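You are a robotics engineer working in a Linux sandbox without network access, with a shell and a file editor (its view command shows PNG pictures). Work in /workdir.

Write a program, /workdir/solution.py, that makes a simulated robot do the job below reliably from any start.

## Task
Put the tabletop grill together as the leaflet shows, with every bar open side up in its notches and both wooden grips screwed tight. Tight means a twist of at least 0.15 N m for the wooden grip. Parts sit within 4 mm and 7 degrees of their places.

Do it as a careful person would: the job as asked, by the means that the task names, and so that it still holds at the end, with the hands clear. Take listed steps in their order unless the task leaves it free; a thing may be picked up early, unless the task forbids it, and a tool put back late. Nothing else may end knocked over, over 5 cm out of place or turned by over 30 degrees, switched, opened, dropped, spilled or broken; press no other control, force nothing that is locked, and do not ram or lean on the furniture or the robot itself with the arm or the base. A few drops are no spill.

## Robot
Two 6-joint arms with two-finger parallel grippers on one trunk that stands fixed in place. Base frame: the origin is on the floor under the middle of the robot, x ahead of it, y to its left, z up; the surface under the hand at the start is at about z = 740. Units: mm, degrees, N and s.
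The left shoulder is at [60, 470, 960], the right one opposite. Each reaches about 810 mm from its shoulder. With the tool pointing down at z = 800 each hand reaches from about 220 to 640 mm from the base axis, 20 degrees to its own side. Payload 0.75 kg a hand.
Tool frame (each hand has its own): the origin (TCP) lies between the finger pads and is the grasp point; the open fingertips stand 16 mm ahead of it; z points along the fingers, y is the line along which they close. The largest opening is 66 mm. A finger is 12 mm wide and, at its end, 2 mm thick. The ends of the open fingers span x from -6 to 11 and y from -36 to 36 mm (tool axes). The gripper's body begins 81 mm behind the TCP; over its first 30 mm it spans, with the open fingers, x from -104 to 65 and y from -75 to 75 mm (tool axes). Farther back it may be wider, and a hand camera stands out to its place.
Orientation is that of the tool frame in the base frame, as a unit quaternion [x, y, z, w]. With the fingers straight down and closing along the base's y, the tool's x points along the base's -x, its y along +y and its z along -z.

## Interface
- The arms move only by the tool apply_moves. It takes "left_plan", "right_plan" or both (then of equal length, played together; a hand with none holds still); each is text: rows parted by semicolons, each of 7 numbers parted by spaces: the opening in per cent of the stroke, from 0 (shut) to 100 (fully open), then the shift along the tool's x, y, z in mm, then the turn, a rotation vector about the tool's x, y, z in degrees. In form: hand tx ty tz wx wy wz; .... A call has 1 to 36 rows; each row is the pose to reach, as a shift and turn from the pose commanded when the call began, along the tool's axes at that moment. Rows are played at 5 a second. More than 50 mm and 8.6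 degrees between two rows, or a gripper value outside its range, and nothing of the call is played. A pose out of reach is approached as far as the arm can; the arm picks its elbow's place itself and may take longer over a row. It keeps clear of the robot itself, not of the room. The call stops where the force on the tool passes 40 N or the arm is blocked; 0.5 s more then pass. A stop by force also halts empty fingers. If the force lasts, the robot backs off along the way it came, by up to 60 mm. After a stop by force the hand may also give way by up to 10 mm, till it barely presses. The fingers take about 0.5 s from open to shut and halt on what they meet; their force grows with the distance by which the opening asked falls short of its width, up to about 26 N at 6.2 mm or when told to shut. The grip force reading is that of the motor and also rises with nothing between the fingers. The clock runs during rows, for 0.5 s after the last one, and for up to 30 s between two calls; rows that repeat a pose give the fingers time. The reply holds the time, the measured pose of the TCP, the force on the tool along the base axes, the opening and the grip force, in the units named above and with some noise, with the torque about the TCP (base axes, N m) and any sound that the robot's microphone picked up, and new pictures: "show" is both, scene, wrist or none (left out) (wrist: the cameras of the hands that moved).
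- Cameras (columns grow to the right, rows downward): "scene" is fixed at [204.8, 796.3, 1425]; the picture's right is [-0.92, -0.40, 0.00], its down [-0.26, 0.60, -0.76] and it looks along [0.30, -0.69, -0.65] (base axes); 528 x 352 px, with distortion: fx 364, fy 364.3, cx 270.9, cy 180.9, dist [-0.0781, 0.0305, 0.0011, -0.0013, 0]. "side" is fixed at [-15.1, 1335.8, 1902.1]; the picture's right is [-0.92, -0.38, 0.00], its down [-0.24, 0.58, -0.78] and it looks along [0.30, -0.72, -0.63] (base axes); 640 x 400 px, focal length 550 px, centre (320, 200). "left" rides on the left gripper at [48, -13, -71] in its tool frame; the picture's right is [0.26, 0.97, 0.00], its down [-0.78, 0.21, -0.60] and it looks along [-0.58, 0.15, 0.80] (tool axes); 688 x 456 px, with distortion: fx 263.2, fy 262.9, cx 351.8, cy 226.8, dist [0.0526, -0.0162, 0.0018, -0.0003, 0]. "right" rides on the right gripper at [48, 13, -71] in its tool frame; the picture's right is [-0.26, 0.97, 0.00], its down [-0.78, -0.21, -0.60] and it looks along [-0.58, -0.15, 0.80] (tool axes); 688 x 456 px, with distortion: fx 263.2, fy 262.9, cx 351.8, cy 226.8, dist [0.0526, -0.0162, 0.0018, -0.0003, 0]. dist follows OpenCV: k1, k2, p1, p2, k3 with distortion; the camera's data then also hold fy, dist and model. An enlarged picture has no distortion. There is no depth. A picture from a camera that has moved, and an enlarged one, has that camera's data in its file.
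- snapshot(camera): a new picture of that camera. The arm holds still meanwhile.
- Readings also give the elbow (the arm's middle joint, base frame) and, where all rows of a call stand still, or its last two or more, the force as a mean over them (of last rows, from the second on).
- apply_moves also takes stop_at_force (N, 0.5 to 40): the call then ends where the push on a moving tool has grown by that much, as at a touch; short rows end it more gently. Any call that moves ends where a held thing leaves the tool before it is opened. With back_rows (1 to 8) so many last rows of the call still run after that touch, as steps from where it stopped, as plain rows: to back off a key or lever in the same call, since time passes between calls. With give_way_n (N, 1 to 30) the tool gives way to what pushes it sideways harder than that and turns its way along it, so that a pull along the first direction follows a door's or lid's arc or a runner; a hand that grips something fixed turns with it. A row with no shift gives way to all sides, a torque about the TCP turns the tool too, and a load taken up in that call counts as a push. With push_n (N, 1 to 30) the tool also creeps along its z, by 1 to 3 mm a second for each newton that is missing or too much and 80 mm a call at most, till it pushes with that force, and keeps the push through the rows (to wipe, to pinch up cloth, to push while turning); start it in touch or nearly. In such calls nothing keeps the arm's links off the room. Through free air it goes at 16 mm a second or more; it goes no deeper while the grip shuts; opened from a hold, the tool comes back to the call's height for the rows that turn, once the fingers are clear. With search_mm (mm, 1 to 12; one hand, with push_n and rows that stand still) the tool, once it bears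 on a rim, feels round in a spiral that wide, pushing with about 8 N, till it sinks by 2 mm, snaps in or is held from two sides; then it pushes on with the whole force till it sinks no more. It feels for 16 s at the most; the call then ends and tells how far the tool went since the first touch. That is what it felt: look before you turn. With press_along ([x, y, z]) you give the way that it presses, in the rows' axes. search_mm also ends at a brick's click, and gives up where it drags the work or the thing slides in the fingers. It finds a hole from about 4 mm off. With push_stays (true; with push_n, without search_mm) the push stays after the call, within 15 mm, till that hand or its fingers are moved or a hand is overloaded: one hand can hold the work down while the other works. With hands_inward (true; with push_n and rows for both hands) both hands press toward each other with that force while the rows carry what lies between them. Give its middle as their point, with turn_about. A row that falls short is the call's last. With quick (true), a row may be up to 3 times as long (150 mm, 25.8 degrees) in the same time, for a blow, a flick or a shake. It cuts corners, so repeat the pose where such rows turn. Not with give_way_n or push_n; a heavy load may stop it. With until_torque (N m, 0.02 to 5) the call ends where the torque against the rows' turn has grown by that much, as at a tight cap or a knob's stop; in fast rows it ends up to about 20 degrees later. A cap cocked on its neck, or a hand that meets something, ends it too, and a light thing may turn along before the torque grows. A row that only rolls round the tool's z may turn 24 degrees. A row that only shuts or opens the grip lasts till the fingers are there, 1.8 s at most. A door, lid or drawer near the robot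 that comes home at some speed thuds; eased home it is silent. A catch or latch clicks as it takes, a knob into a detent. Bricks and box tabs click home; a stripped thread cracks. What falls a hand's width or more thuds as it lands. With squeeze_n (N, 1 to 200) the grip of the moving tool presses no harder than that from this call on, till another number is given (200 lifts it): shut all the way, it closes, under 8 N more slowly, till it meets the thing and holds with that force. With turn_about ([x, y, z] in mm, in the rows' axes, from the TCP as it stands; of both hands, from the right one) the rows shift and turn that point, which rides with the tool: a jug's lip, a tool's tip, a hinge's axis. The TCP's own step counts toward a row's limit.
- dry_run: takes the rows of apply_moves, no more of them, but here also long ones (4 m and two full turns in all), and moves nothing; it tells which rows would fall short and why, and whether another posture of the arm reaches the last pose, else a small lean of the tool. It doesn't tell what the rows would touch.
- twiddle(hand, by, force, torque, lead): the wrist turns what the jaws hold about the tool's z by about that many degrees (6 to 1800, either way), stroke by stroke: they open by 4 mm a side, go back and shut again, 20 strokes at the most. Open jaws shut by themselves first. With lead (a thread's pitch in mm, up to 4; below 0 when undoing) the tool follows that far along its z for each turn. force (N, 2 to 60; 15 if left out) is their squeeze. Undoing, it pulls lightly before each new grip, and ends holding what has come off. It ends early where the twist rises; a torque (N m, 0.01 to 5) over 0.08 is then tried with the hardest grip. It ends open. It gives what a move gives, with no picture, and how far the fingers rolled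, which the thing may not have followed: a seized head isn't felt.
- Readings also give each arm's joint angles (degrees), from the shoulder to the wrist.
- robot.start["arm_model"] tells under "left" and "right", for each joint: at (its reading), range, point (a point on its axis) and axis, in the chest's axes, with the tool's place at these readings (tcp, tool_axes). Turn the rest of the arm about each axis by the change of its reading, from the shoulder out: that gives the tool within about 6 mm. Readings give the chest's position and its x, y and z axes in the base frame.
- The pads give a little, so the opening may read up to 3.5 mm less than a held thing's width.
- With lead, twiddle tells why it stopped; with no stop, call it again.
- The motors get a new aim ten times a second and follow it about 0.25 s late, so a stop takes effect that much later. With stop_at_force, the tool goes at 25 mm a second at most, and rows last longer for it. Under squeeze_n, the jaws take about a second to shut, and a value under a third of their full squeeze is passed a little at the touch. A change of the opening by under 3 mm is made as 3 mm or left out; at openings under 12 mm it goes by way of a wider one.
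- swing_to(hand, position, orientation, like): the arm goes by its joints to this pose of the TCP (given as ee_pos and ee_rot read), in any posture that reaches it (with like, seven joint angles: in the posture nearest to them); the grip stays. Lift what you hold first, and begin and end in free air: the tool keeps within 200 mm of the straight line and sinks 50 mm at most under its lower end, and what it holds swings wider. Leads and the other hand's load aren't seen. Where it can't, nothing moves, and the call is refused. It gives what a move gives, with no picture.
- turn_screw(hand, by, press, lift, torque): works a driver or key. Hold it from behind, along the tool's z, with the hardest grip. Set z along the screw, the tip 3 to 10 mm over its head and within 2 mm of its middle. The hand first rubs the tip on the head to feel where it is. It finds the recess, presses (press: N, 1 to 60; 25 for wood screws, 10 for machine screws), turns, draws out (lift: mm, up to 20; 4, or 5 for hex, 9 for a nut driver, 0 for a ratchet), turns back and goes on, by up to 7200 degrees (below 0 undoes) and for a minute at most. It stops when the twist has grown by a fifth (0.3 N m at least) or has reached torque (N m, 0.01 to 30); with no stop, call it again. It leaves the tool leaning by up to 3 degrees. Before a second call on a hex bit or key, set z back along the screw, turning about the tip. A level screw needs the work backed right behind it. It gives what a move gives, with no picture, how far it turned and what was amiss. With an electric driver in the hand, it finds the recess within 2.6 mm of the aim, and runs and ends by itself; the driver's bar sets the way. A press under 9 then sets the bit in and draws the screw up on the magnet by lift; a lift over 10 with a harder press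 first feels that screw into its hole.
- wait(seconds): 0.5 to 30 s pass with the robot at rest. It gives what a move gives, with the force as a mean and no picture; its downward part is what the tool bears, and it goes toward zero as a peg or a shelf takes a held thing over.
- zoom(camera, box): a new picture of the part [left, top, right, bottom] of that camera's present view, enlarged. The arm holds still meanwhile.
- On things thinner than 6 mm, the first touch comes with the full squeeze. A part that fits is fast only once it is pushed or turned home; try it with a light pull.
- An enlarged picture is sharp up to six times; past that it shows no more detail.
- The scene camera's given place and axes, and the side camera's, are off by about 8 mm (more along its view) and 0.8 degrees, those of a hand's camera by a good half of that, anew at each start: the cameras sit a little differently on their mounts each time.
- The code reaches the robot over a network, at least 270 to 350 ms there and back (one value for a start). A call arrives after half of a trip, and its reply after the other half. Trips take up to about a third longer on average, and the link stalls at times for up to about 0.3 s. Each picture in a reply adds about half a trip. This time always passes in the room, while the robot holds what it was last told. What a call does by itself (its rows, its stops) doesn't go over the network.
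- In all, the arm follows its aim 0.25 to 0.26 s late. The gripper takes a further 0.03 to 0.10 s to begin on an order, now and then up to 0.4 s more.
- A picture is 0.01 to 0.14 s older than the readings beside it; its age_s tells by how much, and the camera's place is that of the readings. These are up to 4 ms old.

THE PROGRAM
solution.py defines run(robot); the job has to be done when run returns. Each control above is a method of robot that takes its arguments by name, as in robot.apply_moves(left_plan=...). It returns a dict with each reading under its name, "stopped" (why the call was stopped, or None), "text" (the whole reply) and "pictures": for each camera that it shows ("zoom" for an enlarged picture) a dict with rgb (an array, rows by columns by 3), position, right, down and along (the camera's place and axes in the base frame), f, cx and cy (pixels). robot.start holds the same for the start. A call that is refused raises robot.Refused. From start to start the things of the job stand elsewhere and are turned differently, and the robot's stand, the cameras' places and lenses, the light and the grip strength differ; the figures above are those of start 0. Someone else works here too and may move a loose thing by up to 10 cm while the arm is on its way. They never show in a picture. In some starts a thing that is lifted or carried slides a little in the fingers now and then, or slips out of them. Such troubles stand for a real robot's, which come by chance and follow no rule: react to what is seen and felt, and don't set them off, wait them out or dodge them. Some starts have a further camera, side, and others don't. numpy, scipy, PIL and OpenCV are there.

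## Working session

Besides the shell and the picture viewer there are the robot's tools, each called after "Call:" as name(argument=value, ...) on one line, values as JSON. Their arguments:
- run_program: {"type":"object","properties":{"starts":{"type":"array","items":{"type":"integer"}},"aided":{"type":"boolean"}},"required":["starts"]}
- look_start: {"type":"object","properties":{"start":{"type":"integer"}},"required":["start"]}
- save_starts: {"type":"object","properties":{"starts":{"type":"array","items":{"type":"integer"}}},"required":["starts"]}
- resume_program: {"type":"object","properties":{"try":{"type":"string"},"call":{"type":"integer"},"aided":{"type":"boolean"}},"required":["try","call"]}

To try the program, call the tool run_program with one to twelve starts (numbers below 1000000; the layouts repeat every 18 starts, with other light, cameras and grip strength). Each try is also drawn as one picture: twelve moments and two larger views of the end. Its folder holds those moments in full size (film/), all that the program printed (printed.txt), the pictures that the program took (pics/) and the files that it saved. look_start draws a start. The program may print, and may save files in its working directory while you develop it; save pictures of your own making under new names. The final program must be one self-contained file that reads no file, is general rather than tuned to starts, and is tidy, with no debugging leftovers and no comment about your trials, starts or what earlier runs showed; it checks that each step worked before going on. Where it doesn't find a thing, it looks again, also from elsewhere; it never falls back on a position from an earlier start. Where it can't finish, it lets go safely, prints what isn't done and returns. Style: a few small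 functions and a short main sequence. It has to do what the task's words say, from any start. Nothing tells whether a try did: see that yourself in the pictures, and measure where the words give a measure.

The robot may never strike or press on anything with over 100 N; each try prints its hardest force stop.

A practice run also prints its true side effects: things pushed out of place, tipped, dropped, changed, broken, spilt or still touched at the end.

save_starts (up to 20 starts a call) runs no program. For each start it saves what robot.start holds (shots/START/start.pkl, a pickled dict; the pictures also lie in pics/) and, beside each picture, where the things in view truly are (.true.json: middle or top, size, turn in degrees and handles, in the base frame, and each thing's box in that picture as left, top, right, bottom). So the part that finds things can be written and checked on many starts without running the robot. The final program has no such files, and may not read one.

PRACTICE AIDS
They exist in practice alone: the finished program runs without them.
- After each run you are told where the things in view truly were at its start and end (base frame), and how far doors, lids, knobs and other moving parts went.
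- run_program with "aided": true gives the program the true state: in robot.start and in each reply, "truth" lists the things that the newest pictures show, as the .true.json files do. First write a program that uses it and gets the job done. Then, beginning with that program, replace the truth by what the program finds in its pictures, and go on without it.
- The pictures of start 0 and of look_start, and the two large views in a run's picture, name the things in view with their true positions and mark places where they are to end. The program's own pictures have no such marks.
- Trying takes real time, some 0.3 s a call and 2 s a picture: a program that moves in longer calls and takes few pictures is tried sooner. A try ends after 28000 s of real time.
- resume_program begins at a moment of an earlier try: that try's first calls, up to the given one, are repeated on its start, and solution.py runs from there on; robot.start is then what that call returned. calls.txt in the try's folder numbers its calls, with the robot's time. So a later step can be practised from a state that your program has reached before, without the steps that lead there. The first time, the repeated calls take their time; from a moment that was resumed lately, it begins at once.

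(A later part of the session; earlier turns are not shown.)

```bash
cd /workdir && cat src/j_skills.py dev/hooks.py
```

```text
# ---------------------------------------------------------------- picking and placing

FINGERTIPS = block((-25, 25), (-15, 15), [16])
SPIRAL = np.concatenate([circle(0, 0, 0, radius, count)[1:, :2] for radius, count in ((0, 1), (1.5, 6), (3, 9))])


def recheck(world, thing, view):
    """Makes sure of a thing in a view, or else in an enlarged one. Where it has moved much, it is found again and the plan is void."""
    before = thing.pose
    if thing not in observe(world, view):
        view = take_picture(world, view.arm, outline(thing)[1])
        if thing not in observe(world, view):
            relocate(world, thing, [(before, ANYHOW if thing.kind.grasps else LEVEL)], [view])
            if not is_at(thing, before, 6):
                raise Trouble(f"the {thing.kind.name} has moved")


def grasp_depth(thing, tool):
    """How far the fingertips reach down past the thing's top."""
    own = carry(inv(tool) @ thing.pose, thing.shape.skin)
    return 16 - own[norm(own[:, :2], axis=1) < 25, 2].min()


def close_on(world, thing, arm, grasp):
    """Looks at a thing from just above, goes down round it and shuts the fingers; returns the tool's goal."""
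    def aim():
        tools, costs = best_tools(arm, thing.kind, *as_grasped(thing.kind, thing.pose[None], grasp), obstacles(world, thing))
        if costs[0] == np.inf:
            raise Trouble("no room for the grasp")
        return tools[0]

    arm.opening = OPEN
    world.loosen(thing, (0.3, 0.3, 1, 1.5, 1.5, 0.3) if thing.kind.grasps else SLACK)
    for again in range(4):
        travel(world, arm, arm.joints(aim() @ HOVER))
        if again:
            observe(world, take_picture(world, arm))
        else:
            recheck(world, thing, take_picture(world, arm))
        tool = aim()
        gap = step_of(inv(arm.tool()) @ tool @ HOVER)
        if norm(gap[:3]) < 8 and norm(gap[3:]) < 15:
            break
    else:
        raise Trouble(f"the hand does not get over the {thing.kind.name}")
    arm.opening, depth = as_grasped(thing.kind, thing.pose[None], grasp)[1].opening, grasp_depth(thing, tool) + 4
    follow(world, arm, line(arm, arm.tool(), tool @ shift(z=-depth), 12))
    settle(world, arm, tool @ shift(z=-depth), FINGERTIPS, 1.2)
    for left in (0.6 * depth, 0.25 * depth, -grasp.sink):
        nudge(world, arm, tool @ shift(z=-left), FINGERTIPS, 0.3)
    settle(world, arm, tool @ shift(z=grasp.sink), FINGERTIPS, 1.2)
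    shut(world, arm, thing, grasp)
    return tool


def holds(arm, grasp):
    """Whether the opening suits the grasp; the pads give a little."""
    return max(grasp.width - 4, min(0.7, grasp.width - 1.5)) < arm.width < grasp.width + 2.5


def shut(world, arm, thing, grasp):
    set_opening(world, arm, 0, squeeze_n=15 if thing.kind is GREASE_CUP else 200)
    width = arm.width
    if not holds(arm, grasp):
        let_go(world, arm, max(grasp.opening, min(OPEN, width + 8)))
        if thing.kind.grasps:
            thing.lose()
        else:
            world.loosen(thing, LEVEL)
        raise Trouble(f"the fingers shut to {width} mm on the {thing.kind.name}")


def pick(world, thing, arm, grasp):
    tool = close_on(world, thing, arm, grasp)
    centred = frame(step_of(inv(arm.tool()) @ tool) * (0, 1, 0, 1, 0, 1)) @ inv(grasp.tool)
    thing.holder, thing.grasp, thing.source, arm.held = arm, grasp, arm.tool() @ centred, thing
    world.put(thing, centred, (0.7, 1, 0.7, 1, 0.4, 1))


def set_down(world, arm):
    """From here on a held part counts as standing where it is."""
    thing, arm.held = arm.held, None
    if thing:
        pose, thing.holder = thing.where(), None
        world.put(thing, pose, (2, 2, 1.5, 2, 2, 2))


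def let_go(world, arm, opening):
    """Opens the fingers and draws them back."""
    set_down(world, arm)
    set_opening(world, arm, opening)
    start = arm.tool()
    follow(world, arm, line(arm, start, start @ shift(z=-30), 6))
    arm.opening = OPEN
    follow(world, arm, line(arm, arm.tool(), start @ HOVER, 15))


def outline(thing):
    """Points on a part and round it."""
    points = carry(thing.where(), thing.shape.skin[::1 + len(thing.shape.skin) // 40])
    return points, np.concatenate([points + d for d in block((-30, 30), (-30, 30), [-15])])


def watch(world, thing, board):
    """Measures how a part sits in the fingers, and the board under it, by the hand's own camera and by the other's."""
    arm, other = thing.holder, world.other(thing.holder)
    world.loosen(thing, (0.3, 4, 0.3, 3, 0.1, 3))
    views = [take_picture(world, arm)]
    matched = observe(world, views[0])
    if thing not in matched and not holds(arm, thing.grasp):
        thing.lose()
        raise Trouble(f"the {thing.kind.name} has slipped out")
    unlike = [unit(thing.where()[:3, 0] * sign) for sign in (1, -1)] if thing.kind.spins is BOTH_WAYS else []
    for _ in range(3):
        points, around = outline(thing)
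        q = viewpoint(world, other, points, (220, 480), (25, 60), unlike, thing)
        if q is None:
            break
        travel(world, other, q)
        views.append(take_picture(world, other, around))
        seen = observe(world, views[-1])
        matched += seen
        if thing in seen:
            break
        unlike.append(sight(views[-1], points.mean(0)))
        world.loosen(thing, (1, 10, 1, 6, 0.2, 6))
    if board not in matched and board.bears(thing.where()):
        for view in look_over(world, other, (*board.pose[:2, 3], 170), [], enlarge=False):
            recheck(world, board, view)


def insert(world, thing, place, slack):
    """Lowers a held part until it bears; while it is over slack too high, feels round for the way in. Returns its height."""
    arm, tool, offsets, excess = thing.holder, place @ inv(thing.pose), list(SPIRAL), 0
    span = max(25, 0.7 * thing.shape.high[0])
    marks = carry(thing.pose, block((-span, span), (-25, 25), [0]))

    def height():
        return (thing.where() - place)[2, 3]

    settle(world, arm, shift(z=height()) @ tool, marks, 0.8)
    for _ in range(40):
        before, down = height(), min(4.5, 7.5 - excess) * (excess < 6)
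        if before < -8 or not down and (before < slack or len(offsets) == 1):
            break
        offsets = offsets[not down:]
        nudge(world, arm, shift(*offsets[0], before - down) @ tool, marks, 0.2 if down else 0.55)
        excess = max(0, excess + down - abs(before - height()))
    return height()


def lower(world, thing, step, slack):
    """Carries a held part to the step's place, checks on it there and lets it down. Returns how high it stays."""
    arm, target = thing.holder, step.board.pose @ step.place
    lift = shift(z=8 - obstacles(world).room(carry(target, thing.shape.skin), 5))
    travel(world, arm, arm.joints(lift @ target @ inv(thing.pose)))
    watch(world, thing, step.board)
    return insert(world, thing, step.board.pose @ step.place, slack)


def leave(world, thing, step):
    """Lets go of a part and sees where it has come to rest."""
    let_go(world, step.arm, step.grasp.opening)
    if step.place[2, 2] < -0.3:
        return thing.lose()
    views = [take_picture(world, step.arm), take_picture(world, world.other(step.arm), outline(thing)[1])]
    relocate(world, thing, [(step.board.pose @ step.place, SEATED), (thing.pose, ANYHOW)], views)


def roll(world, arm, angle, rate, **options):
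    """Turns the last joint alone; clockwise seen from above is positive."""
    end = np.r_[arm.aim[:5], angle * arm.side]
    return command(world, arm, np.linspace(arm.aim, end, int(abs(end - arm.aim)[5] / rate) + 2)[1:], **options)


def resists(world, arm):
    """Whether what the fingers hold stays so tight under further turning that they slip on it."""
    torques = []
    for _ in range(4):
        roll(world, arm, arm.aim[5] * arm.side + 4, 5)
        torques.append(arm.torque[2])
    return np.mean(torques[1:]) > 0.18


def screw_tight(world, thing, step):
    """Turns a grip that stands on its stud, stroke by stroke. True once it is tight."""
    arm, upright = step.arm, step.board.pose @ step.place @ shift(z=54) @ turn("y", 180)
    set_down(world, arm)
    for _ in range(10):
        tight = roll(world, arm, 148, 15, until_torque=0.12) and holds(arm, step.grasp) and resists(world, arm)
        if not holds(arm, step.grasp):
            raise Trouble("the fingers have slid off the wooden grip")
        if tight:
            return True
        set_opening(world, arm, 34)
        if reason := roll(world, arm, -160, 22):
            raise Trouble(reason)
        settle(world, arm, upright @ turn("z", heading(inv(upright) @ arm.tool())), FINGERTIPS, 1.8)
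        shut(world, arm, thing, step.grasp)
    return False




# ======== development hooks
import pickle, time, traceback, os
np.set_printoptions(precision=2, suppress=True, linewidth=200)
LOG = open("log.txt", "w"); MOVES = []; DRAGS = []; STATE = {"n": 0, "t": 0, "pic": 0, "world": None, "cpu": time.process_time()}
def log(*a):
    print(f"[{STATE['n']:4d} {STATE['t']:5.0f}]", *a, file=LOG, flush=True)
def nm(t): return t.kind.name.split()[-1] + str(STATE["world"].things.index(t))
def rel(t):
    w = STATE["world"]
    if t.pose is None: return "lost"
    P = t.where(); c = carry(P, t.shape.middle[None])[0]
    s = f"c={c.round(1)} yaw={heading(P):.1f} tilt={np.degrees(np.arccos(min(1, P[2, 2]))):.1f}"
    if len(t.kind.seats) and w.box.pose is not None:
        st = step_of(inv(w.box.pose @ t.kind.seats[:, None] @ t.kind.spins).reshape(-1, 4, 4) @ P); k = (norm(st[:, 3:], axis=1) + norm(st[:, :3], axis=1) * .1).argmin()
        if norm(st[k, 3:]) < 60: s += f" seat{k // len(t.kind.spins)} {st[k]}"
    return s
LIMIT = [3000, 16]
class Abort(Exception): pass
class Spy:
    def __init__(self, robot): self.robot = robot; self.start = robot.start; self.Refused = robot.Refused
    def __getattr__(self, name):
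        f = getattr(self.robot, name)
        def call(**k):
            if STATE["t"] > LIMIT[0] or STATE.get("troubles", 0) > LIMIT[1]: log("ABORT"); raise Abort()
            r = f(**k); STATE["n"] += 1; STATE["t"] = r.get("time", STATE["t"]); STATE["last"] = r
            if r.get("stopped"): log("STOPPED", name, r["stopped"])
            extra = [l for l in r["text"].splitlines() if l.strip() and not l.startswith(("time", "left_", "right_", "chest", "left joints", "right joints"))]
            if extra and name not in ("snapshot", "zoom"): log("  text", name, extra)
            if "truth" in r and r["truth"]: STATE["truth"] = r["truth"]
            return r
        return call
def wrap(name, before=None, after=None):
    f = globals()[name]
    def g(*a, **k):
        c = before(*a, **k) if before else None
        r = f(*a, **k)
        if after: after(r, c, *a, **k)
        return r
    globals()[name] = g
def draw(world, view, tag):
    pic = view.picture; im = np.ascontiguousarray((255 * (pic.rgb / 255.) ** (1 / 1.4)).astype(np.uint8))
    for t in world.known():
        M = world.relative(view, t)[0]
        for u in pic.project(carry(M, t.shape.points[visible(pic, t.shape, M, world.screens(view, t))])):
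            cv2.circle(im, tuple(int(v) for v in np.round(u * 16)), 10, (0, 255, 255) if t.kind.grasps else (0, 255, 0), -1, cv2.LINE_AA, 4)
    cv2.putText(im, f"{view_id(view)} {view.arm.name} {tag}", (4, im.shape[0] - 8), 0, .6, (255, 255, 0), 2)
    cv2.imwrite(f"v{view_id(view):04d}.jpg", im[..., ::-1], [cv2.IMWRITE_JPEG_QUALITY, 88])
def view_id(view): return view.picture.__dict__.setdefault("n", STATE["n"])
wrap("take_picture", after=lambda r, c, *a, **k: view_id(r))
_fit = World.fit; FITS = {}
def fit_(self, view, thing, spread):
    f = _fit(self, view, thing, spread)
    if f: FITS[thing] = (f, step_of(inv(self.relative(view, thing)[0] @ shift(*thing.shape.middle)) @ f.pose @ shift(*thing.shape.middle)))
    return f
World.fit = fit_
def observed(r, c, world, view, *a):
    log("  see", view_id(view), view.arm.name, f"f{view.picture.focal[0]:.0f}", " ".join(f"{nm(t)}{'' if t in r else '!'}:{f.count}/{f.quality:.2f}/{norm(g[3:]):.1f}" for t, (f, g) in FITS.items() if f.count > 25))
    for t in world.known():
        if t.holder: log("    held", nm(t), step_of(t.pose @ t.grasp.tool), rel(t), "sd", np.sqrt(world.doubt[t.slot, t.slot].diagonal()))
    draw(world, view, "")
wrap("observe", lambda *a: FITS.clear(), observed)
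wrap("hunt", after=lambda r, c, w, t, trials, views, **k: (len(trials) and log("  hunt", nm(t), len(trials), rel(t)), r and t.kind.grasps and draw(w, views[-1], "hunt")))
def nudged(r, c, w, arm, tool, marks, *a):
    e = carry(arm.tool(), marks) - carry(tool, marks); d = arm.tool()[:3, 3] - c
    log("    nudge", arm.name, "moved", d, "err", e.mean(0), f"max {norm(e[:, :2], axis=1).max():.1f} elbow {arm.q[2]:.0f} F", STATE["last"][arm.name + "_ft_force"])
wrap("nudge", lambda w, arm, *a: arm.tool()[:3, 3], nudged)
wrap("insert", lambda w, t, *a: log("insert", nm(t), rel(t)), lambda r, c, w, t, place, *a: log("inserted", round(r, 1), nm(t), step_of(inv(place) @ t.where())))
def followed(r, c, w, arm, path, **k):
    MOVES.append((arm.name, c[0], np.array(path), arm.sense.copy(), arm.aim.copy(), arm.q.copy(), bool(arm.held), k.get("onward", False)))
    if k.get("onward"): return
    e = step_of(inv(arm.tool(path[-1])) @ arm.tool()); log("    move", arm.name, len(path), "err", arm.tool(path[-1])[:3, :3] @ e[3:], f"{norm(e[:3]):.2f}", "dq", arm.q - path[-1], "F", STATE["last"][arm.name + "_ft_force"], "w", arm.width)
wrap("follow", lambda w, arm, path, **k: (arm.q.copy(), arm.sense.copy(), arm.aim.copy()), followed)
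wrap("route", after=lambda r, c, w, t, goal, *a: log("route", nm(t), f"{r.cost:.1f}", r.arm.name, step_of(turn("y", 180) @ r.grasp.tool @ shift(4, 0, 16)).round(0), "goal" if r.final else f"relay {(r.board.pose @ r.place)[:3, 3].round()} {r.place[2, 2]:.1f}"))
wrap("pick", lambda w, t, *a: log("pick", nm(t), rel(t)), lambda r, c, w, t, arm, *a: log("picked w", arm.width, step_of(t.pose @ t.grasp.tool)))
wrap("lower", lambda w, t, *a: log("lower", nm(t)))
wrap("leave", after=lambda r, c, w, t, *a: log("PUT", nm(t), rel(t)))
wrap("relocate", after=lambda r, c, w, t, *a: log("relocated", nm(t), rel(t)))
wrap("find", lambda w, ts: [log("FIND", nm(t), t.last) for t in ts if t.pose is None])
wrap("drag", lambda w, spot, target: (log("DRAG", spot[:2, 3], w.box.pose[:2, 3], heading(w.box.pose).round(1), "to", target[:2, 3], heading(target).round(1)), w.box.pose)[1],
     lambda r, c, w, spot, target: (DRAGS.append((spot, c, target, w.box.pose)), log("DRAGGED", w.box.pose[:2, 3], heading(w.box.pose).round(1), "short", shortfall(w, w.box.pose))))
def rolled(r, c, w, arm, angle, *a, **k):
    seat = min(w.box.pose @ WOODEN_GRIP.seats, key=lambda s: norm((s - arm.tool())[:3, 3])); T = inv(seat) @ arm.tool()
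    log("  roll", arm.name, f"{c:.0f}->{arm.q[5] * arm.side:.0f} tcp", T[:3, 3], "w", arm.width, "T", arm.torque[2], "F", STATE["last"][arm.name + "_ft_force"])
wrap("roll", lambda w, arm, *a, **k: arm.q[5] * arm.side, rolled)
wrap("screw_tight", after=lambda r, c, w, t, *a: log("SCREWED", r))
wrap("verify", lambda w, t, g, *a: log("VERIFY", nm(t), g[:3, 3], g[2, 2].round(2)), lambda r, c, w, t, *a: log("verified", r, rel(t)))
wrap("reexamine", lambda w, t, *a: log("REEXAMINE", nm(t), t.misses, rel(t)))
wrap("inspect", lambda w: log("INSPECT"))
wrap("put_back", lambda w, t: log("PUT_BACK", nm(t)))
wrap("let_go", lambda w, arm, *a: arm.held and log("let_go", rel(arm.held)))
wrap("survey", lambda w: STATE.update(world=w), lambda r, c, w: ([log("FOUND", nm(t), rel(t)) for t in w.things], [log(a.name, a.errors) for a in w.arms], log("edge", w.table[:, 0].min())))
_trouble = Trouble.__init__
def trouble_(self, *a): _trouble(self, *a); log("TROUBLE", *a); STATE["troubles"] = STATE.get("troubles", 0) + 1
Trouble.__init__ = trouble_
_run = run
def run(robot):
    try: _run(Spy(robot))
    except Abort: print("aborted by the development hooks")
    except Exception: log(traceback.format_exc()); raise
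    finally:
        pickle.dump(MOVES, open("moves.pkl", "wb")); pickle.dump(DRAGS, open("drags.pkl", "wb")); w = STATE["world"]
        for t in w.things: log("END", nm(t), rel(t))
        for a in w.arms: log(a.name, "trim", *a.trim)
        log("cpu", time.process_time() - STATE["cpu"])
```

```bash
cd /workdir && cat src/e_parts.py src/i_plan.py src/l_job.py src/z_main.py
```

```text
# ---------------------------------------------------------------- the parts and their places

Kind = collections.namedtuple("Kind", "name shape tint core least stances spins grasps seats", defaults=[(), ()])
Grasp = collections.namedtuple("Grasp", "tool opening width cost sink", defaults=[0])

GREY, RED, AMBER = np.array([-6, 0, 6, 1.8]), np.array([3, -3, 0, -1.7]), np.array([2, 0, -2, -0.7])
ANY_COLOUR = np.array([0, 0, 0, 0.5])
ONE_WAY, BOTH_WAYS, ALL_ROUND = turn("z", [0]), turn("z", [0, 180]), turn("z", np.arange(0, 360, 15))
RACK_SEATS, HOLDER_SEATS, PEG_SEATS = shift(0, np.arange(-90, 91, 30), 14.5), shift(0, [56, 94], 8), shift(125, [-35, -85], 8)


def loaded(carrier, part, seats):
    return Shape(carrier.solids + [carry(seat, solid) for seat in seats for solid in part.solids], spacing=6)


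def pinches(offsets, ys, z, opening, width, cost=0):
    """Grasps across a long part with the fingertips down to height z; the hand may lean along the part."""
    return [Grasp(shift(x, y, z + abs(lean) / 14) @ turn("y", 180 + lean) @ shift(-4, 0, -16), opening, width,
                  cost + (lean / 25) ** 2 + 1.5 * (x / max(1, *offsets)) ** 2)
            for x in offsets for y in ys for lean in range(-40, 41, 8)]


def floor_pinches(shape, rolls):
    """Grasps from above across a long part that has rolled over. The fingertips sink until they touch what it lies on."""
    grasps = []
    for roll in rolls:
        points = carry(turn("x", roll), shape.skin)
        ys = points[abs(points[:, 0]) < 25, 1]
        floor, width = turn("x", -roll) @ shift(0, (ys.min() + ys.max()) / 2, points[:, 2].min()), np.ptp(ys)
        grasps += [grasp._replace(tool=floor @ grasp.tool, sink=2.5) for grasp in pinches((-15, 15), [0], 3, round(width) + 9, width, 4)]
    return grasps


def round_grasps(z, depth, leans, opening, width):
    """Grasps across a round part's axis at height z, with the fingertips depth beyond that point."""
    return [Grasp(shift(z=z) @ turn("y", 180 + lean) @ shift(-3 * (lean != 0), 0, depth - 16), opening, width, 0)
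            for lean in leans]


def along(half, y, z):
    return block(np.linspace(-half, half, 8 // len(y)), y, [z])


BOX = Kind("firebox", FIREBOX, GREY, along(100, (-30, 65), 60), 0.5, ONE_WAY, ONE_WAY)
PARTS_BOARD = Kind("parts board", loaded(BOARD, BEARER, HOLDER_SEATS), GREY, along(110, (56, 94), 26), 0.4, ONE_WAY, ONE_WAY)
BAR_RACK = Kind("bar rack", loaded(RACK, BAR, RACK_SEATS), GREY, along(70, (-60, 60), 24), 0.4, ONE_WAY, BOTH_WAYS)
COAL_PAN = Kind("coal pan", PAN, GREY, along(72, (-25, 25), 10), 0.52, ONE_WAY, BOTH_WAYS,
                pinches((-8, 0, 8), [0], 20, 22, 5.6), shift([0], 17.5, 50))
GREASE_CUP = Kind("grease cup", CUP, RED, block((-9, 9), (-9, 9), (8, 26)), 0.25, turn("y", [0, 90]), ALL_ROUND,
                  round_grasps(26, 6, (0, 12, -12, 24, -24, 36, -36), 46, 34) + round_grasps(17, 6, (45, -45, 90, -90), 46, 34),
                  shift([0], -78.5, 19))
GREASE_GUTTER = Kind("grease gutter", GUTTER, GREY, along(95, [0], 8), 0.55, turn("x", [0, 90, 180]), BOTH_WAYS,
                     pinches((-40, -20, 0, 20, 40), (-10.2, 10.2), 6, 11, 1.6) + floor_pinches(GUTTER, (90, -90, 180)),
                     shift([0], -70, 78.3))
NOTCHED_BEARER = Kind("bearer", BEARER, GREY, along(115, [0], 18), 0.42, turn("x", [0, 90]), BOTH_WAYS,
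                      pinches((-30, -15, 0, 15, 30), [0], 14, 18, 4) + pinches((-30, -15, 15, 30), [0], 20, 14, 4, 2)
                      + floor_pinches(BEARER, (90, -90)), shift(0, [67.5, -32.5], 72))
GRILL_BAR = Kind("bar", BAR, GREY, along(80, [0], 9), 0.55, turn("x", [0, 61, 90, 180]), BOTH_WAYS,
                 pinches((-30, -15, 0, 15, 30), [0], 8.5, 24, 16) + pinches((-20, 0, 20), (-7.35, 7.35), 9.5, 11, 1.3, 8)
                 + floor_pinches(BAR, (61, -61, 90, -90, 180)), shift(np.arange(-90, 91, 30), 17.5, 100) @ turn("z", 90))
WOODEN_GRIP = Kind("wooden grip", GRIP, AMBER, block((-6, 6), (-6, 6), (6, 40)), 0.55, turn("y", [0, 90]), ALL_ROUND,
                   round_grasps(43, 6, [0], 38, 27.6) + round_grasps(36, 7, (25, -25, 40, -40, 50, -50, 65, -65, 90, -90), 38, 27.6)
                   + round_grasps(28, 7, (115, -115, 135, -135), 38, 27.6)
                   + [Grasp(shift(z=25) @ turn("z", a) @ turn("x", 90) @ shift(-3, 0, -9), 62, 50, 2) for a in (0, 7.5)],
                   shift([-168, 168], 0, 19))
LEAFLET_ORDER = (COAL_PAN, GREASE_CUP, GREASE_GUTTER, NOTCHED_BEARER, GRILL_BAR, WOODEN_GRIP)


# ---------------------------------------------------------------- planning grasps

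RELAY_COST = 9
HOVER = shift(z=-75)
FLOORS = TABLE + np.array([0, 8, 17, 50])
Step = collections.namedtuple("Step", "cost arm grasp board place final")


def as_grasped(kind, poses, grasp):
    """The poses and the grasp to go by in taking parts that all lie the same way up. A round part's spin is free.
    A thin wall that lies over is taken at a slant, and the fingers roll it up as they shut."""
    up = poses[0, 2, :3]
    lean = np.degrees(np.arctan2(up[1], up[2]))
    if kind.spins is ALL_ROUND and up[2] < 0.95:
        return poses @ turn("z", np.degrees(np.arctan2(up[1], up[0]))), grasp
    if grasp.width < 5 and 46 < abs(lean) < 130:
        y, z = (grasp.tool @ shift(4, 0, 16))[1:3, 3]
        wall, depth = shift(0, abs(y) * np.sign(lean), (z + kind.shape.high[2]) / 2), kind.shape.high[2] - z
        opening = round(depth * np.tan(min(44, abs(lean) - 46) * DEG) + grasp.width + 7.5)
        return poses @ wall @ turn("x", 46 * np.sign(lean) - lean) @ inv(wall), grasp._replace(opening=opening)
    return poses, grasp


def tool_costs(arm, tools, opening, relief):
    """How awkward each tool pose is; infinite where it is out of reach or the hand has no room.
    A stretched arm cannot make fine moves."""
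    costs = np.full(tools.shape[:-2], np.inf)
    able = tools[tools[..., 2, 2] < -0.55]
    q, lifted, drawn = (arm.joints(T) for T in (able, shift(z=30) @ able, able @ HOVER))
    room = np.min([joint_room(q), joint_room(lifted) + 3, joint_room(drawn) + 3], 0)
    awkward = 8 / (abs(room) + 2) + (np.maximum(0, 52 - q[:, 2]) / 6) ** 2 + 6 * (1 + able[:, 2, 2] + able[:, 2, 1] ** 2)
    costs[tools[..., 2, 2] < -0.55] = np.where(room > 0, awkward, np.inf)
    for some in batches(np.argwhere(costs < np.inf)):
        hands = carry(tools[tuple(some.T)], hand_points(opening))
        drawn = carry(tools[tuple(some.T)] @ HOVER, hand_points(OPEN)[::8])
        blocked = (relief.room(hands, 1) < 1.5) | (relief.room(drawn, 3) < 1.5)
        costs[tuple(some.T)] += np.where(blocked, np.inf, (relief.room(hands, 3) < 1.5) * 2.0 + (relief.room(hands, 8) < 3))
    return costs


def best_tools(arm, kind, poses, grasp, relief):
    """For each pose of a part, the least awkward tool pose for a grasp, and its cost."""
    tools = poses[:, None] @ kind.spins @ grasp.tool
    costs = tool_costs(arm, tools, grasp.opening, relief)
    costs += abs(arm.joints(tools)[..., 5]) / 300
    return tools[np.arange(len(poses)), costs.argmin(1)], costs.min(1)


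def level_places(world, kind, stance, relief):
    """Places with a flat and free floor for a part, most of them midway between the arms."""
    count, outline = 4000, ConvexHull(world.table).equations
    x, y, yaw = RANDOM.uniform(230, 650, count), RANDOM.normal(0, 220, count), RANDOM.uniform(0, 360, count)
    poses = lowered(relief, kind.shape, shift(x, y) @ turn("z", yaw) @ stance)
    points = carry(poses, kind.shape.skin[::1 + len(kind.shape.skin) // 60])
    points[..., 2] = points[..., 2].min(1, keepdims=True)
    free = lies_flat(relief, kind.shape, poses) & (relief.room(points, 10) > -1) & (abs(points[:, :1, 2] - FLOORS).min(1) < 1.5)
    on_table = (points[..., :2] @ outline[:, :2].T + outline[:, 2]).max((1, 2)) < -25
    return poses[free & on_table][:160]


def bridges(world, kind, stance, relief):
    """Places for a long part across the firebox's rim."""
    x, yaw, flip = grid(np.arange(-60, 61, 30), (70, 90, 110), (0, 180))
    spots = [*shift(x, 17.5) @ turn("z", yaw + flip), *shift(0, [0, 17.5, 35] * 2) @ turn("z", [0, 180] * 3)]
    corners = carry(stance, kind.shape.corners)
    poses = world.box.pose @ spots[:None if kind is NOTCHED_BEARER else len(x)] @ shift(0, -corners[:, 1].mean(), 95 - corners[:, 2].min())
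    return (poses @ stance)[relief.room(carry(poses @ stance, kind.shape.skin), 3) > -2]


def relay_places(world, thing, relief):
    """Where a part can be set down to be taken anew, in groups of one stance each. A channel that lies on its back is
    set down so far over that it falls on its side; a bearer that lies flat is laid where a finger gets under it."""
    kind = thing.kind
    if kind.spins is ALL_ROUND:
        groups = [level_places(world, kind, stance, relief) for stance in kind.stances]
    elif kind is GRILL_BAR or kind is NOTCHED_BEARER:
        groups = [np.reshape(free_seats(world, kind), (-1, 4, 4))]
    else:
        groups = [level_places(world, kind, ONE_WAY[0], relief)]
    if kind is GREASE_GUTTER:
        groups.append(bridges(world, kind, ONE_WAY[0], relief))
    if thing.where()[2, 2] < 0.65 and kind is NOTCHED_BEARER:
        groups.append(bridges(world, kind, kind.stances[1], relief))
    elif thing.where()[2, 2] < 0.65 and (kind is GRILL_BAR or kind is GREASE_GUTTER):
        groups += [level_places(world, kind, kind.stances[1], relief), shift(z=7) @ level_places(world, kind, turn("x", 125), relief)]
    return [group for group in groups if len(group)]


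def step_to(world, cost, arm, grasp, target, final=False):
    """A step whose target goes by the board that bears it."""
    board = next((board for board in world.known() if not board.kind.grasps and board.bears(target)), world.box)
    return Step(cost, arm, grasp, board, inv(board.pose) @ target, final)


def route(world, thing, goal, ahead=False):
    """The first step of the cheapest way to bring a part to its goal, with up to three relays. After failures other ways
    get a chance. A part that is made ready ahead of its turn has to wait beside the firebox."""
    kind, relief = thing.kind, obstacles(world, thing)
    ways = [(arm, grasp) for arm in world.arms for grasp in kind.grasps]
    if thing.holder:
        ways.append((thing.holder, thing.grasp._replace(tool=inv(thing.pose))))

    def putting(poses):
        return np.array([best_tools(arm, kind, poses, grasp, relief)[1] for arm, grasp in ways])

    def taking(poses):
        return own[:, None] + [best_tools(arm, kind, *as_grasped(kind, poses, grasp), relief)[1] for arm, grasp in ways]

    own = np.array([grasp.cost for _, grasp in ways]) + 2 * thing.failures * RANDOM.random(len(ways))
    last_leg = putting(goal[None])[:, 0]
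    if kind is WOODEN_GRIP:
        last_leg += [0 if grasp.tool[2, 2] < -0.99 else np.inf for _, grasp in ways]
    begin = np.r_[np.full(len(ways) - 1, np.inf), 0] if thing.holder else taking(thing.pose[None])[:, 0]
    direct = last_leg + (np.inf if ahead and (thing.holder or world.box.bears(thing.pose)) else 0)
    onward, targets = direct, np.array([goal] * len(ways))
    groups = relay_places(world, thing, relief) if (begin + direct).min() > RELAY_COST + 3 and begin.min() < np.inf else []
    if groups:
        places, puts = np.concatenate(groups), [putting(group) for group in groups]
        takes = np.hstack([own[:, None] + costs if kind.spins is ALL_ROUND or group[0, 2, 2] > 0.9 else taking(group)
                           for group, costs in zip(groups, puts)])
        rest = (takes + last_leg[:, None]).min(0) + np.where(ahead & world.box.bears(places), np.inf, 0)
        for _ in range(3):
            by_relay = np.hstack(puts) + rest + RELAY_COST
            rest = np.minimum(rest, (takes + by_relay.min(1, keepdims=True)).min(0))
        onward = np.minimum(direct, by_relay.min(1))
        targets[onward < direct] = places[by_relay.argmin(1)][onward < direct]
    best = (begin + onward).argmin()
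    arm, grasp = ways[best]
    target = best_tools(arm, kind, targets[[best]], grasp, relief)[0][0] @ inv(grasp.tool)
    return step_to(world, (begin + onward)[best], arm, grasp, target, onward[best] == direct[best])


# ---------------------------------------------------------------- the job

@contextlib.contextmanager
def attempt(world):
    """After a step that fails, empty hands are drawn back, so that another try can begin."""
    try:
        yield
    except Trouble as trouble:
        print("A step failed:", trouble)
        for arm in world.arms:
            if not arm.held and arm.opening < OPEN:
                with contextlib.suppress(Trouble):
                    let_go(world, arm, min(OPEN, max(arm.opening, arm.width + 8)))
        if world.box.pose is None:
            raise


def occupant(world, kind, seat, within=3):
    return next((thing for thing in world.known() if thing.kind is kind and is_at(thing, world.box.pose @ seat, within)), None)


def is_done(world, kind, seat):
    thing = occupant(world, kind, seat)
    return bool(thing) and (thing.tight or kind is not WOODEN_GRIP)


def missing(world, kinds):
    return [kind.name for kind in kinds for seat in kind.seats if not is_done(world, kind, seat)]


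def put_back(world, thing):
    step = step_to(world, 0, thing.holder, thing.grasp, thing.source)
    lower(world, thing, step, 6)
    leave(world, thing, step)


def next_step(world, kind, seat, spoken_for, ahead=False):
    """The part to move next for a seat, and how. One in a hand or astray in the grill goes first."""
    goal, things = world.box.pose @ seat, [thing for thing in world.things if thing.kind is kind and thing not in spoken_for]
    for thing in [arm.held for arm in world.arms if arm.held]:
        step = thing in things and route(world, thing, goal, ahead)
        if step and step.cost < np.inf and thing.failures % 3:
            return thing, step
        put_back(world, thing)
    for thing in world.things:
        if thing.pose is not None and thing.misses > 2:
            reexamine(world, thing, [])
    find(world, things)
    options, others = [], [other for other in kind.seats if not np.allclose(other, seat)]
    seated = [occupant(world, kind, other, 8 if kind is WOODEN_GRIP else 3) for other in others]
    for thing in things:
        if thing.pose is not None and not (kind is WOODEN_GRIP and thing in seated):
            step = route(world, thing, world.box.pose @ seat, ahead)
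            options.append((step.cost + (5 if thing in seated else -20 * (thing in world.riders(world.box))), thing, step))
    cost, thing, step = min(options, key=lambda option: option[0], default=(np.inf, None, None))
    if cost == np.inf:
        world.tries[kind.name] += 3
        raise Trouble(f"no {kind.name} can be brought to its place")
    return thing, step


def move_part(world, thing, step):
    """Takes a part one step on its way, to a relay or to its seat. A grip is screwed on there."""
    screwed, again = step.final and thing.kind is WOODEN_GRIP, bool(thing.holder)
    thing.failures += 1
    if screwed and is_at(thing, step.board.pose @ step.place, 8):
        close_on(world, thing, step.arm, step.grasp)
    else:
        if not again:
            pick(world, thing, step.arm, step.grasp)
        slack = 9 if screwed else 4.5 if thing.kind.spins is ALL_ROUND else 2.2
        if lower(world, thing, step, slack) > slack + 5 * again:
            raise Trouble(f"the {thing.kind.name} does not go in")
    tight = screwed and screw_tight(world, thing, step)
    leave(world, thing, step)
    thing.tight = tight
    thing.failures -= is_at(thing, step.board.pose @ step.place, 3 if step.final else 10)


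def make_ready(world, kind):
    """Passes parts to the hand that is to fit them, while the empty firebox can still serve for that."""
    ready = []
    for _ in range(5 * len(kind.seats)):
        with attempt(world):
            if len(ready) < len(kind.seats):
                thing, step = next_step(world, kind, kind.seats[len(ready)], ready, ahead=True)
                if step.final:
                    ready.append(thing)
                else:
                    move_part(world, thing, step)
    world.tries.clear()


def install(world, kind):
    """Fills a kind's seats, the farthest first, until each part is seen to sit in its place or too many tries are spent."""
    seats = kind.seats[np.argsort(-stretches(world, kind, world.box.pose)[0])]
    while world.tries[kind.name] < 3 * len(seats) + 10:
        filled = list(itertools.takewhile(lambda seat: is_done(world, kind, seat), seats))
        if len(filled) == len(seats):
            return
        world.tries[kind.name] += 1
        with attempt(world):
            move_part(world, *next_step(world, kind, seats[len(filled)], [occupant(world, kind, seat) for seat in filled]))


def assemble(world, kinds):
    """Fits what is missing of these kinds, in their order, and looks the work over."""
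    for _ in range(3):
        for kind in kinds:
            install(world, kind)
        with attempt(world):
            inspect(world)
        if not missing(world, kinds):
            return


def retire(world):
    """Sets down what a hand still holds, takes both hands away and tells what is not done."""
    for arm in world.arms:
        with contextlib.suppress(Trouble):
            if arm.held and world.box.pose is not None:
                put_back(world, arm.held)
        with contextlib.suppress(Trouble):
            if arm.opening < OPEN:
                let_go(world, arm, OPEN)
        with contextlib.suppress(Trouble):
            travel(world, arm, HOME)
    left = [kind.name for kind in LEAFLET_ORDER] if world.box.pose is None else missing(world, LEAFLET_ORDER)
    print("Not done: " + ", ".join(left) if left else "The grill is put together.")


def run(robot):
    arms = [Arm(name, robot.start) for name in ("left", "right")]
    kinds = [BOX, PARTS_BOARD, BAR_RACK] + [kind for kind in LEAFLET_ORDER for _ in kind.seats]
    world = World(robot, arms, [Thing(kind) for kind in kinds])
    try:
        survey(world)
        draw_near(world)
        for kind in (WOODEN_GRIP, GREASE_CUP):
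            make_ready(world, kind)
        for stage in range(len(LEAFLET_ORDER)):
            assemble(world, LEAFLET_ORDER[:stage + 1])
    except Trouble as trouble:
        print("Stopped:", trouble)
    retire(world)
```

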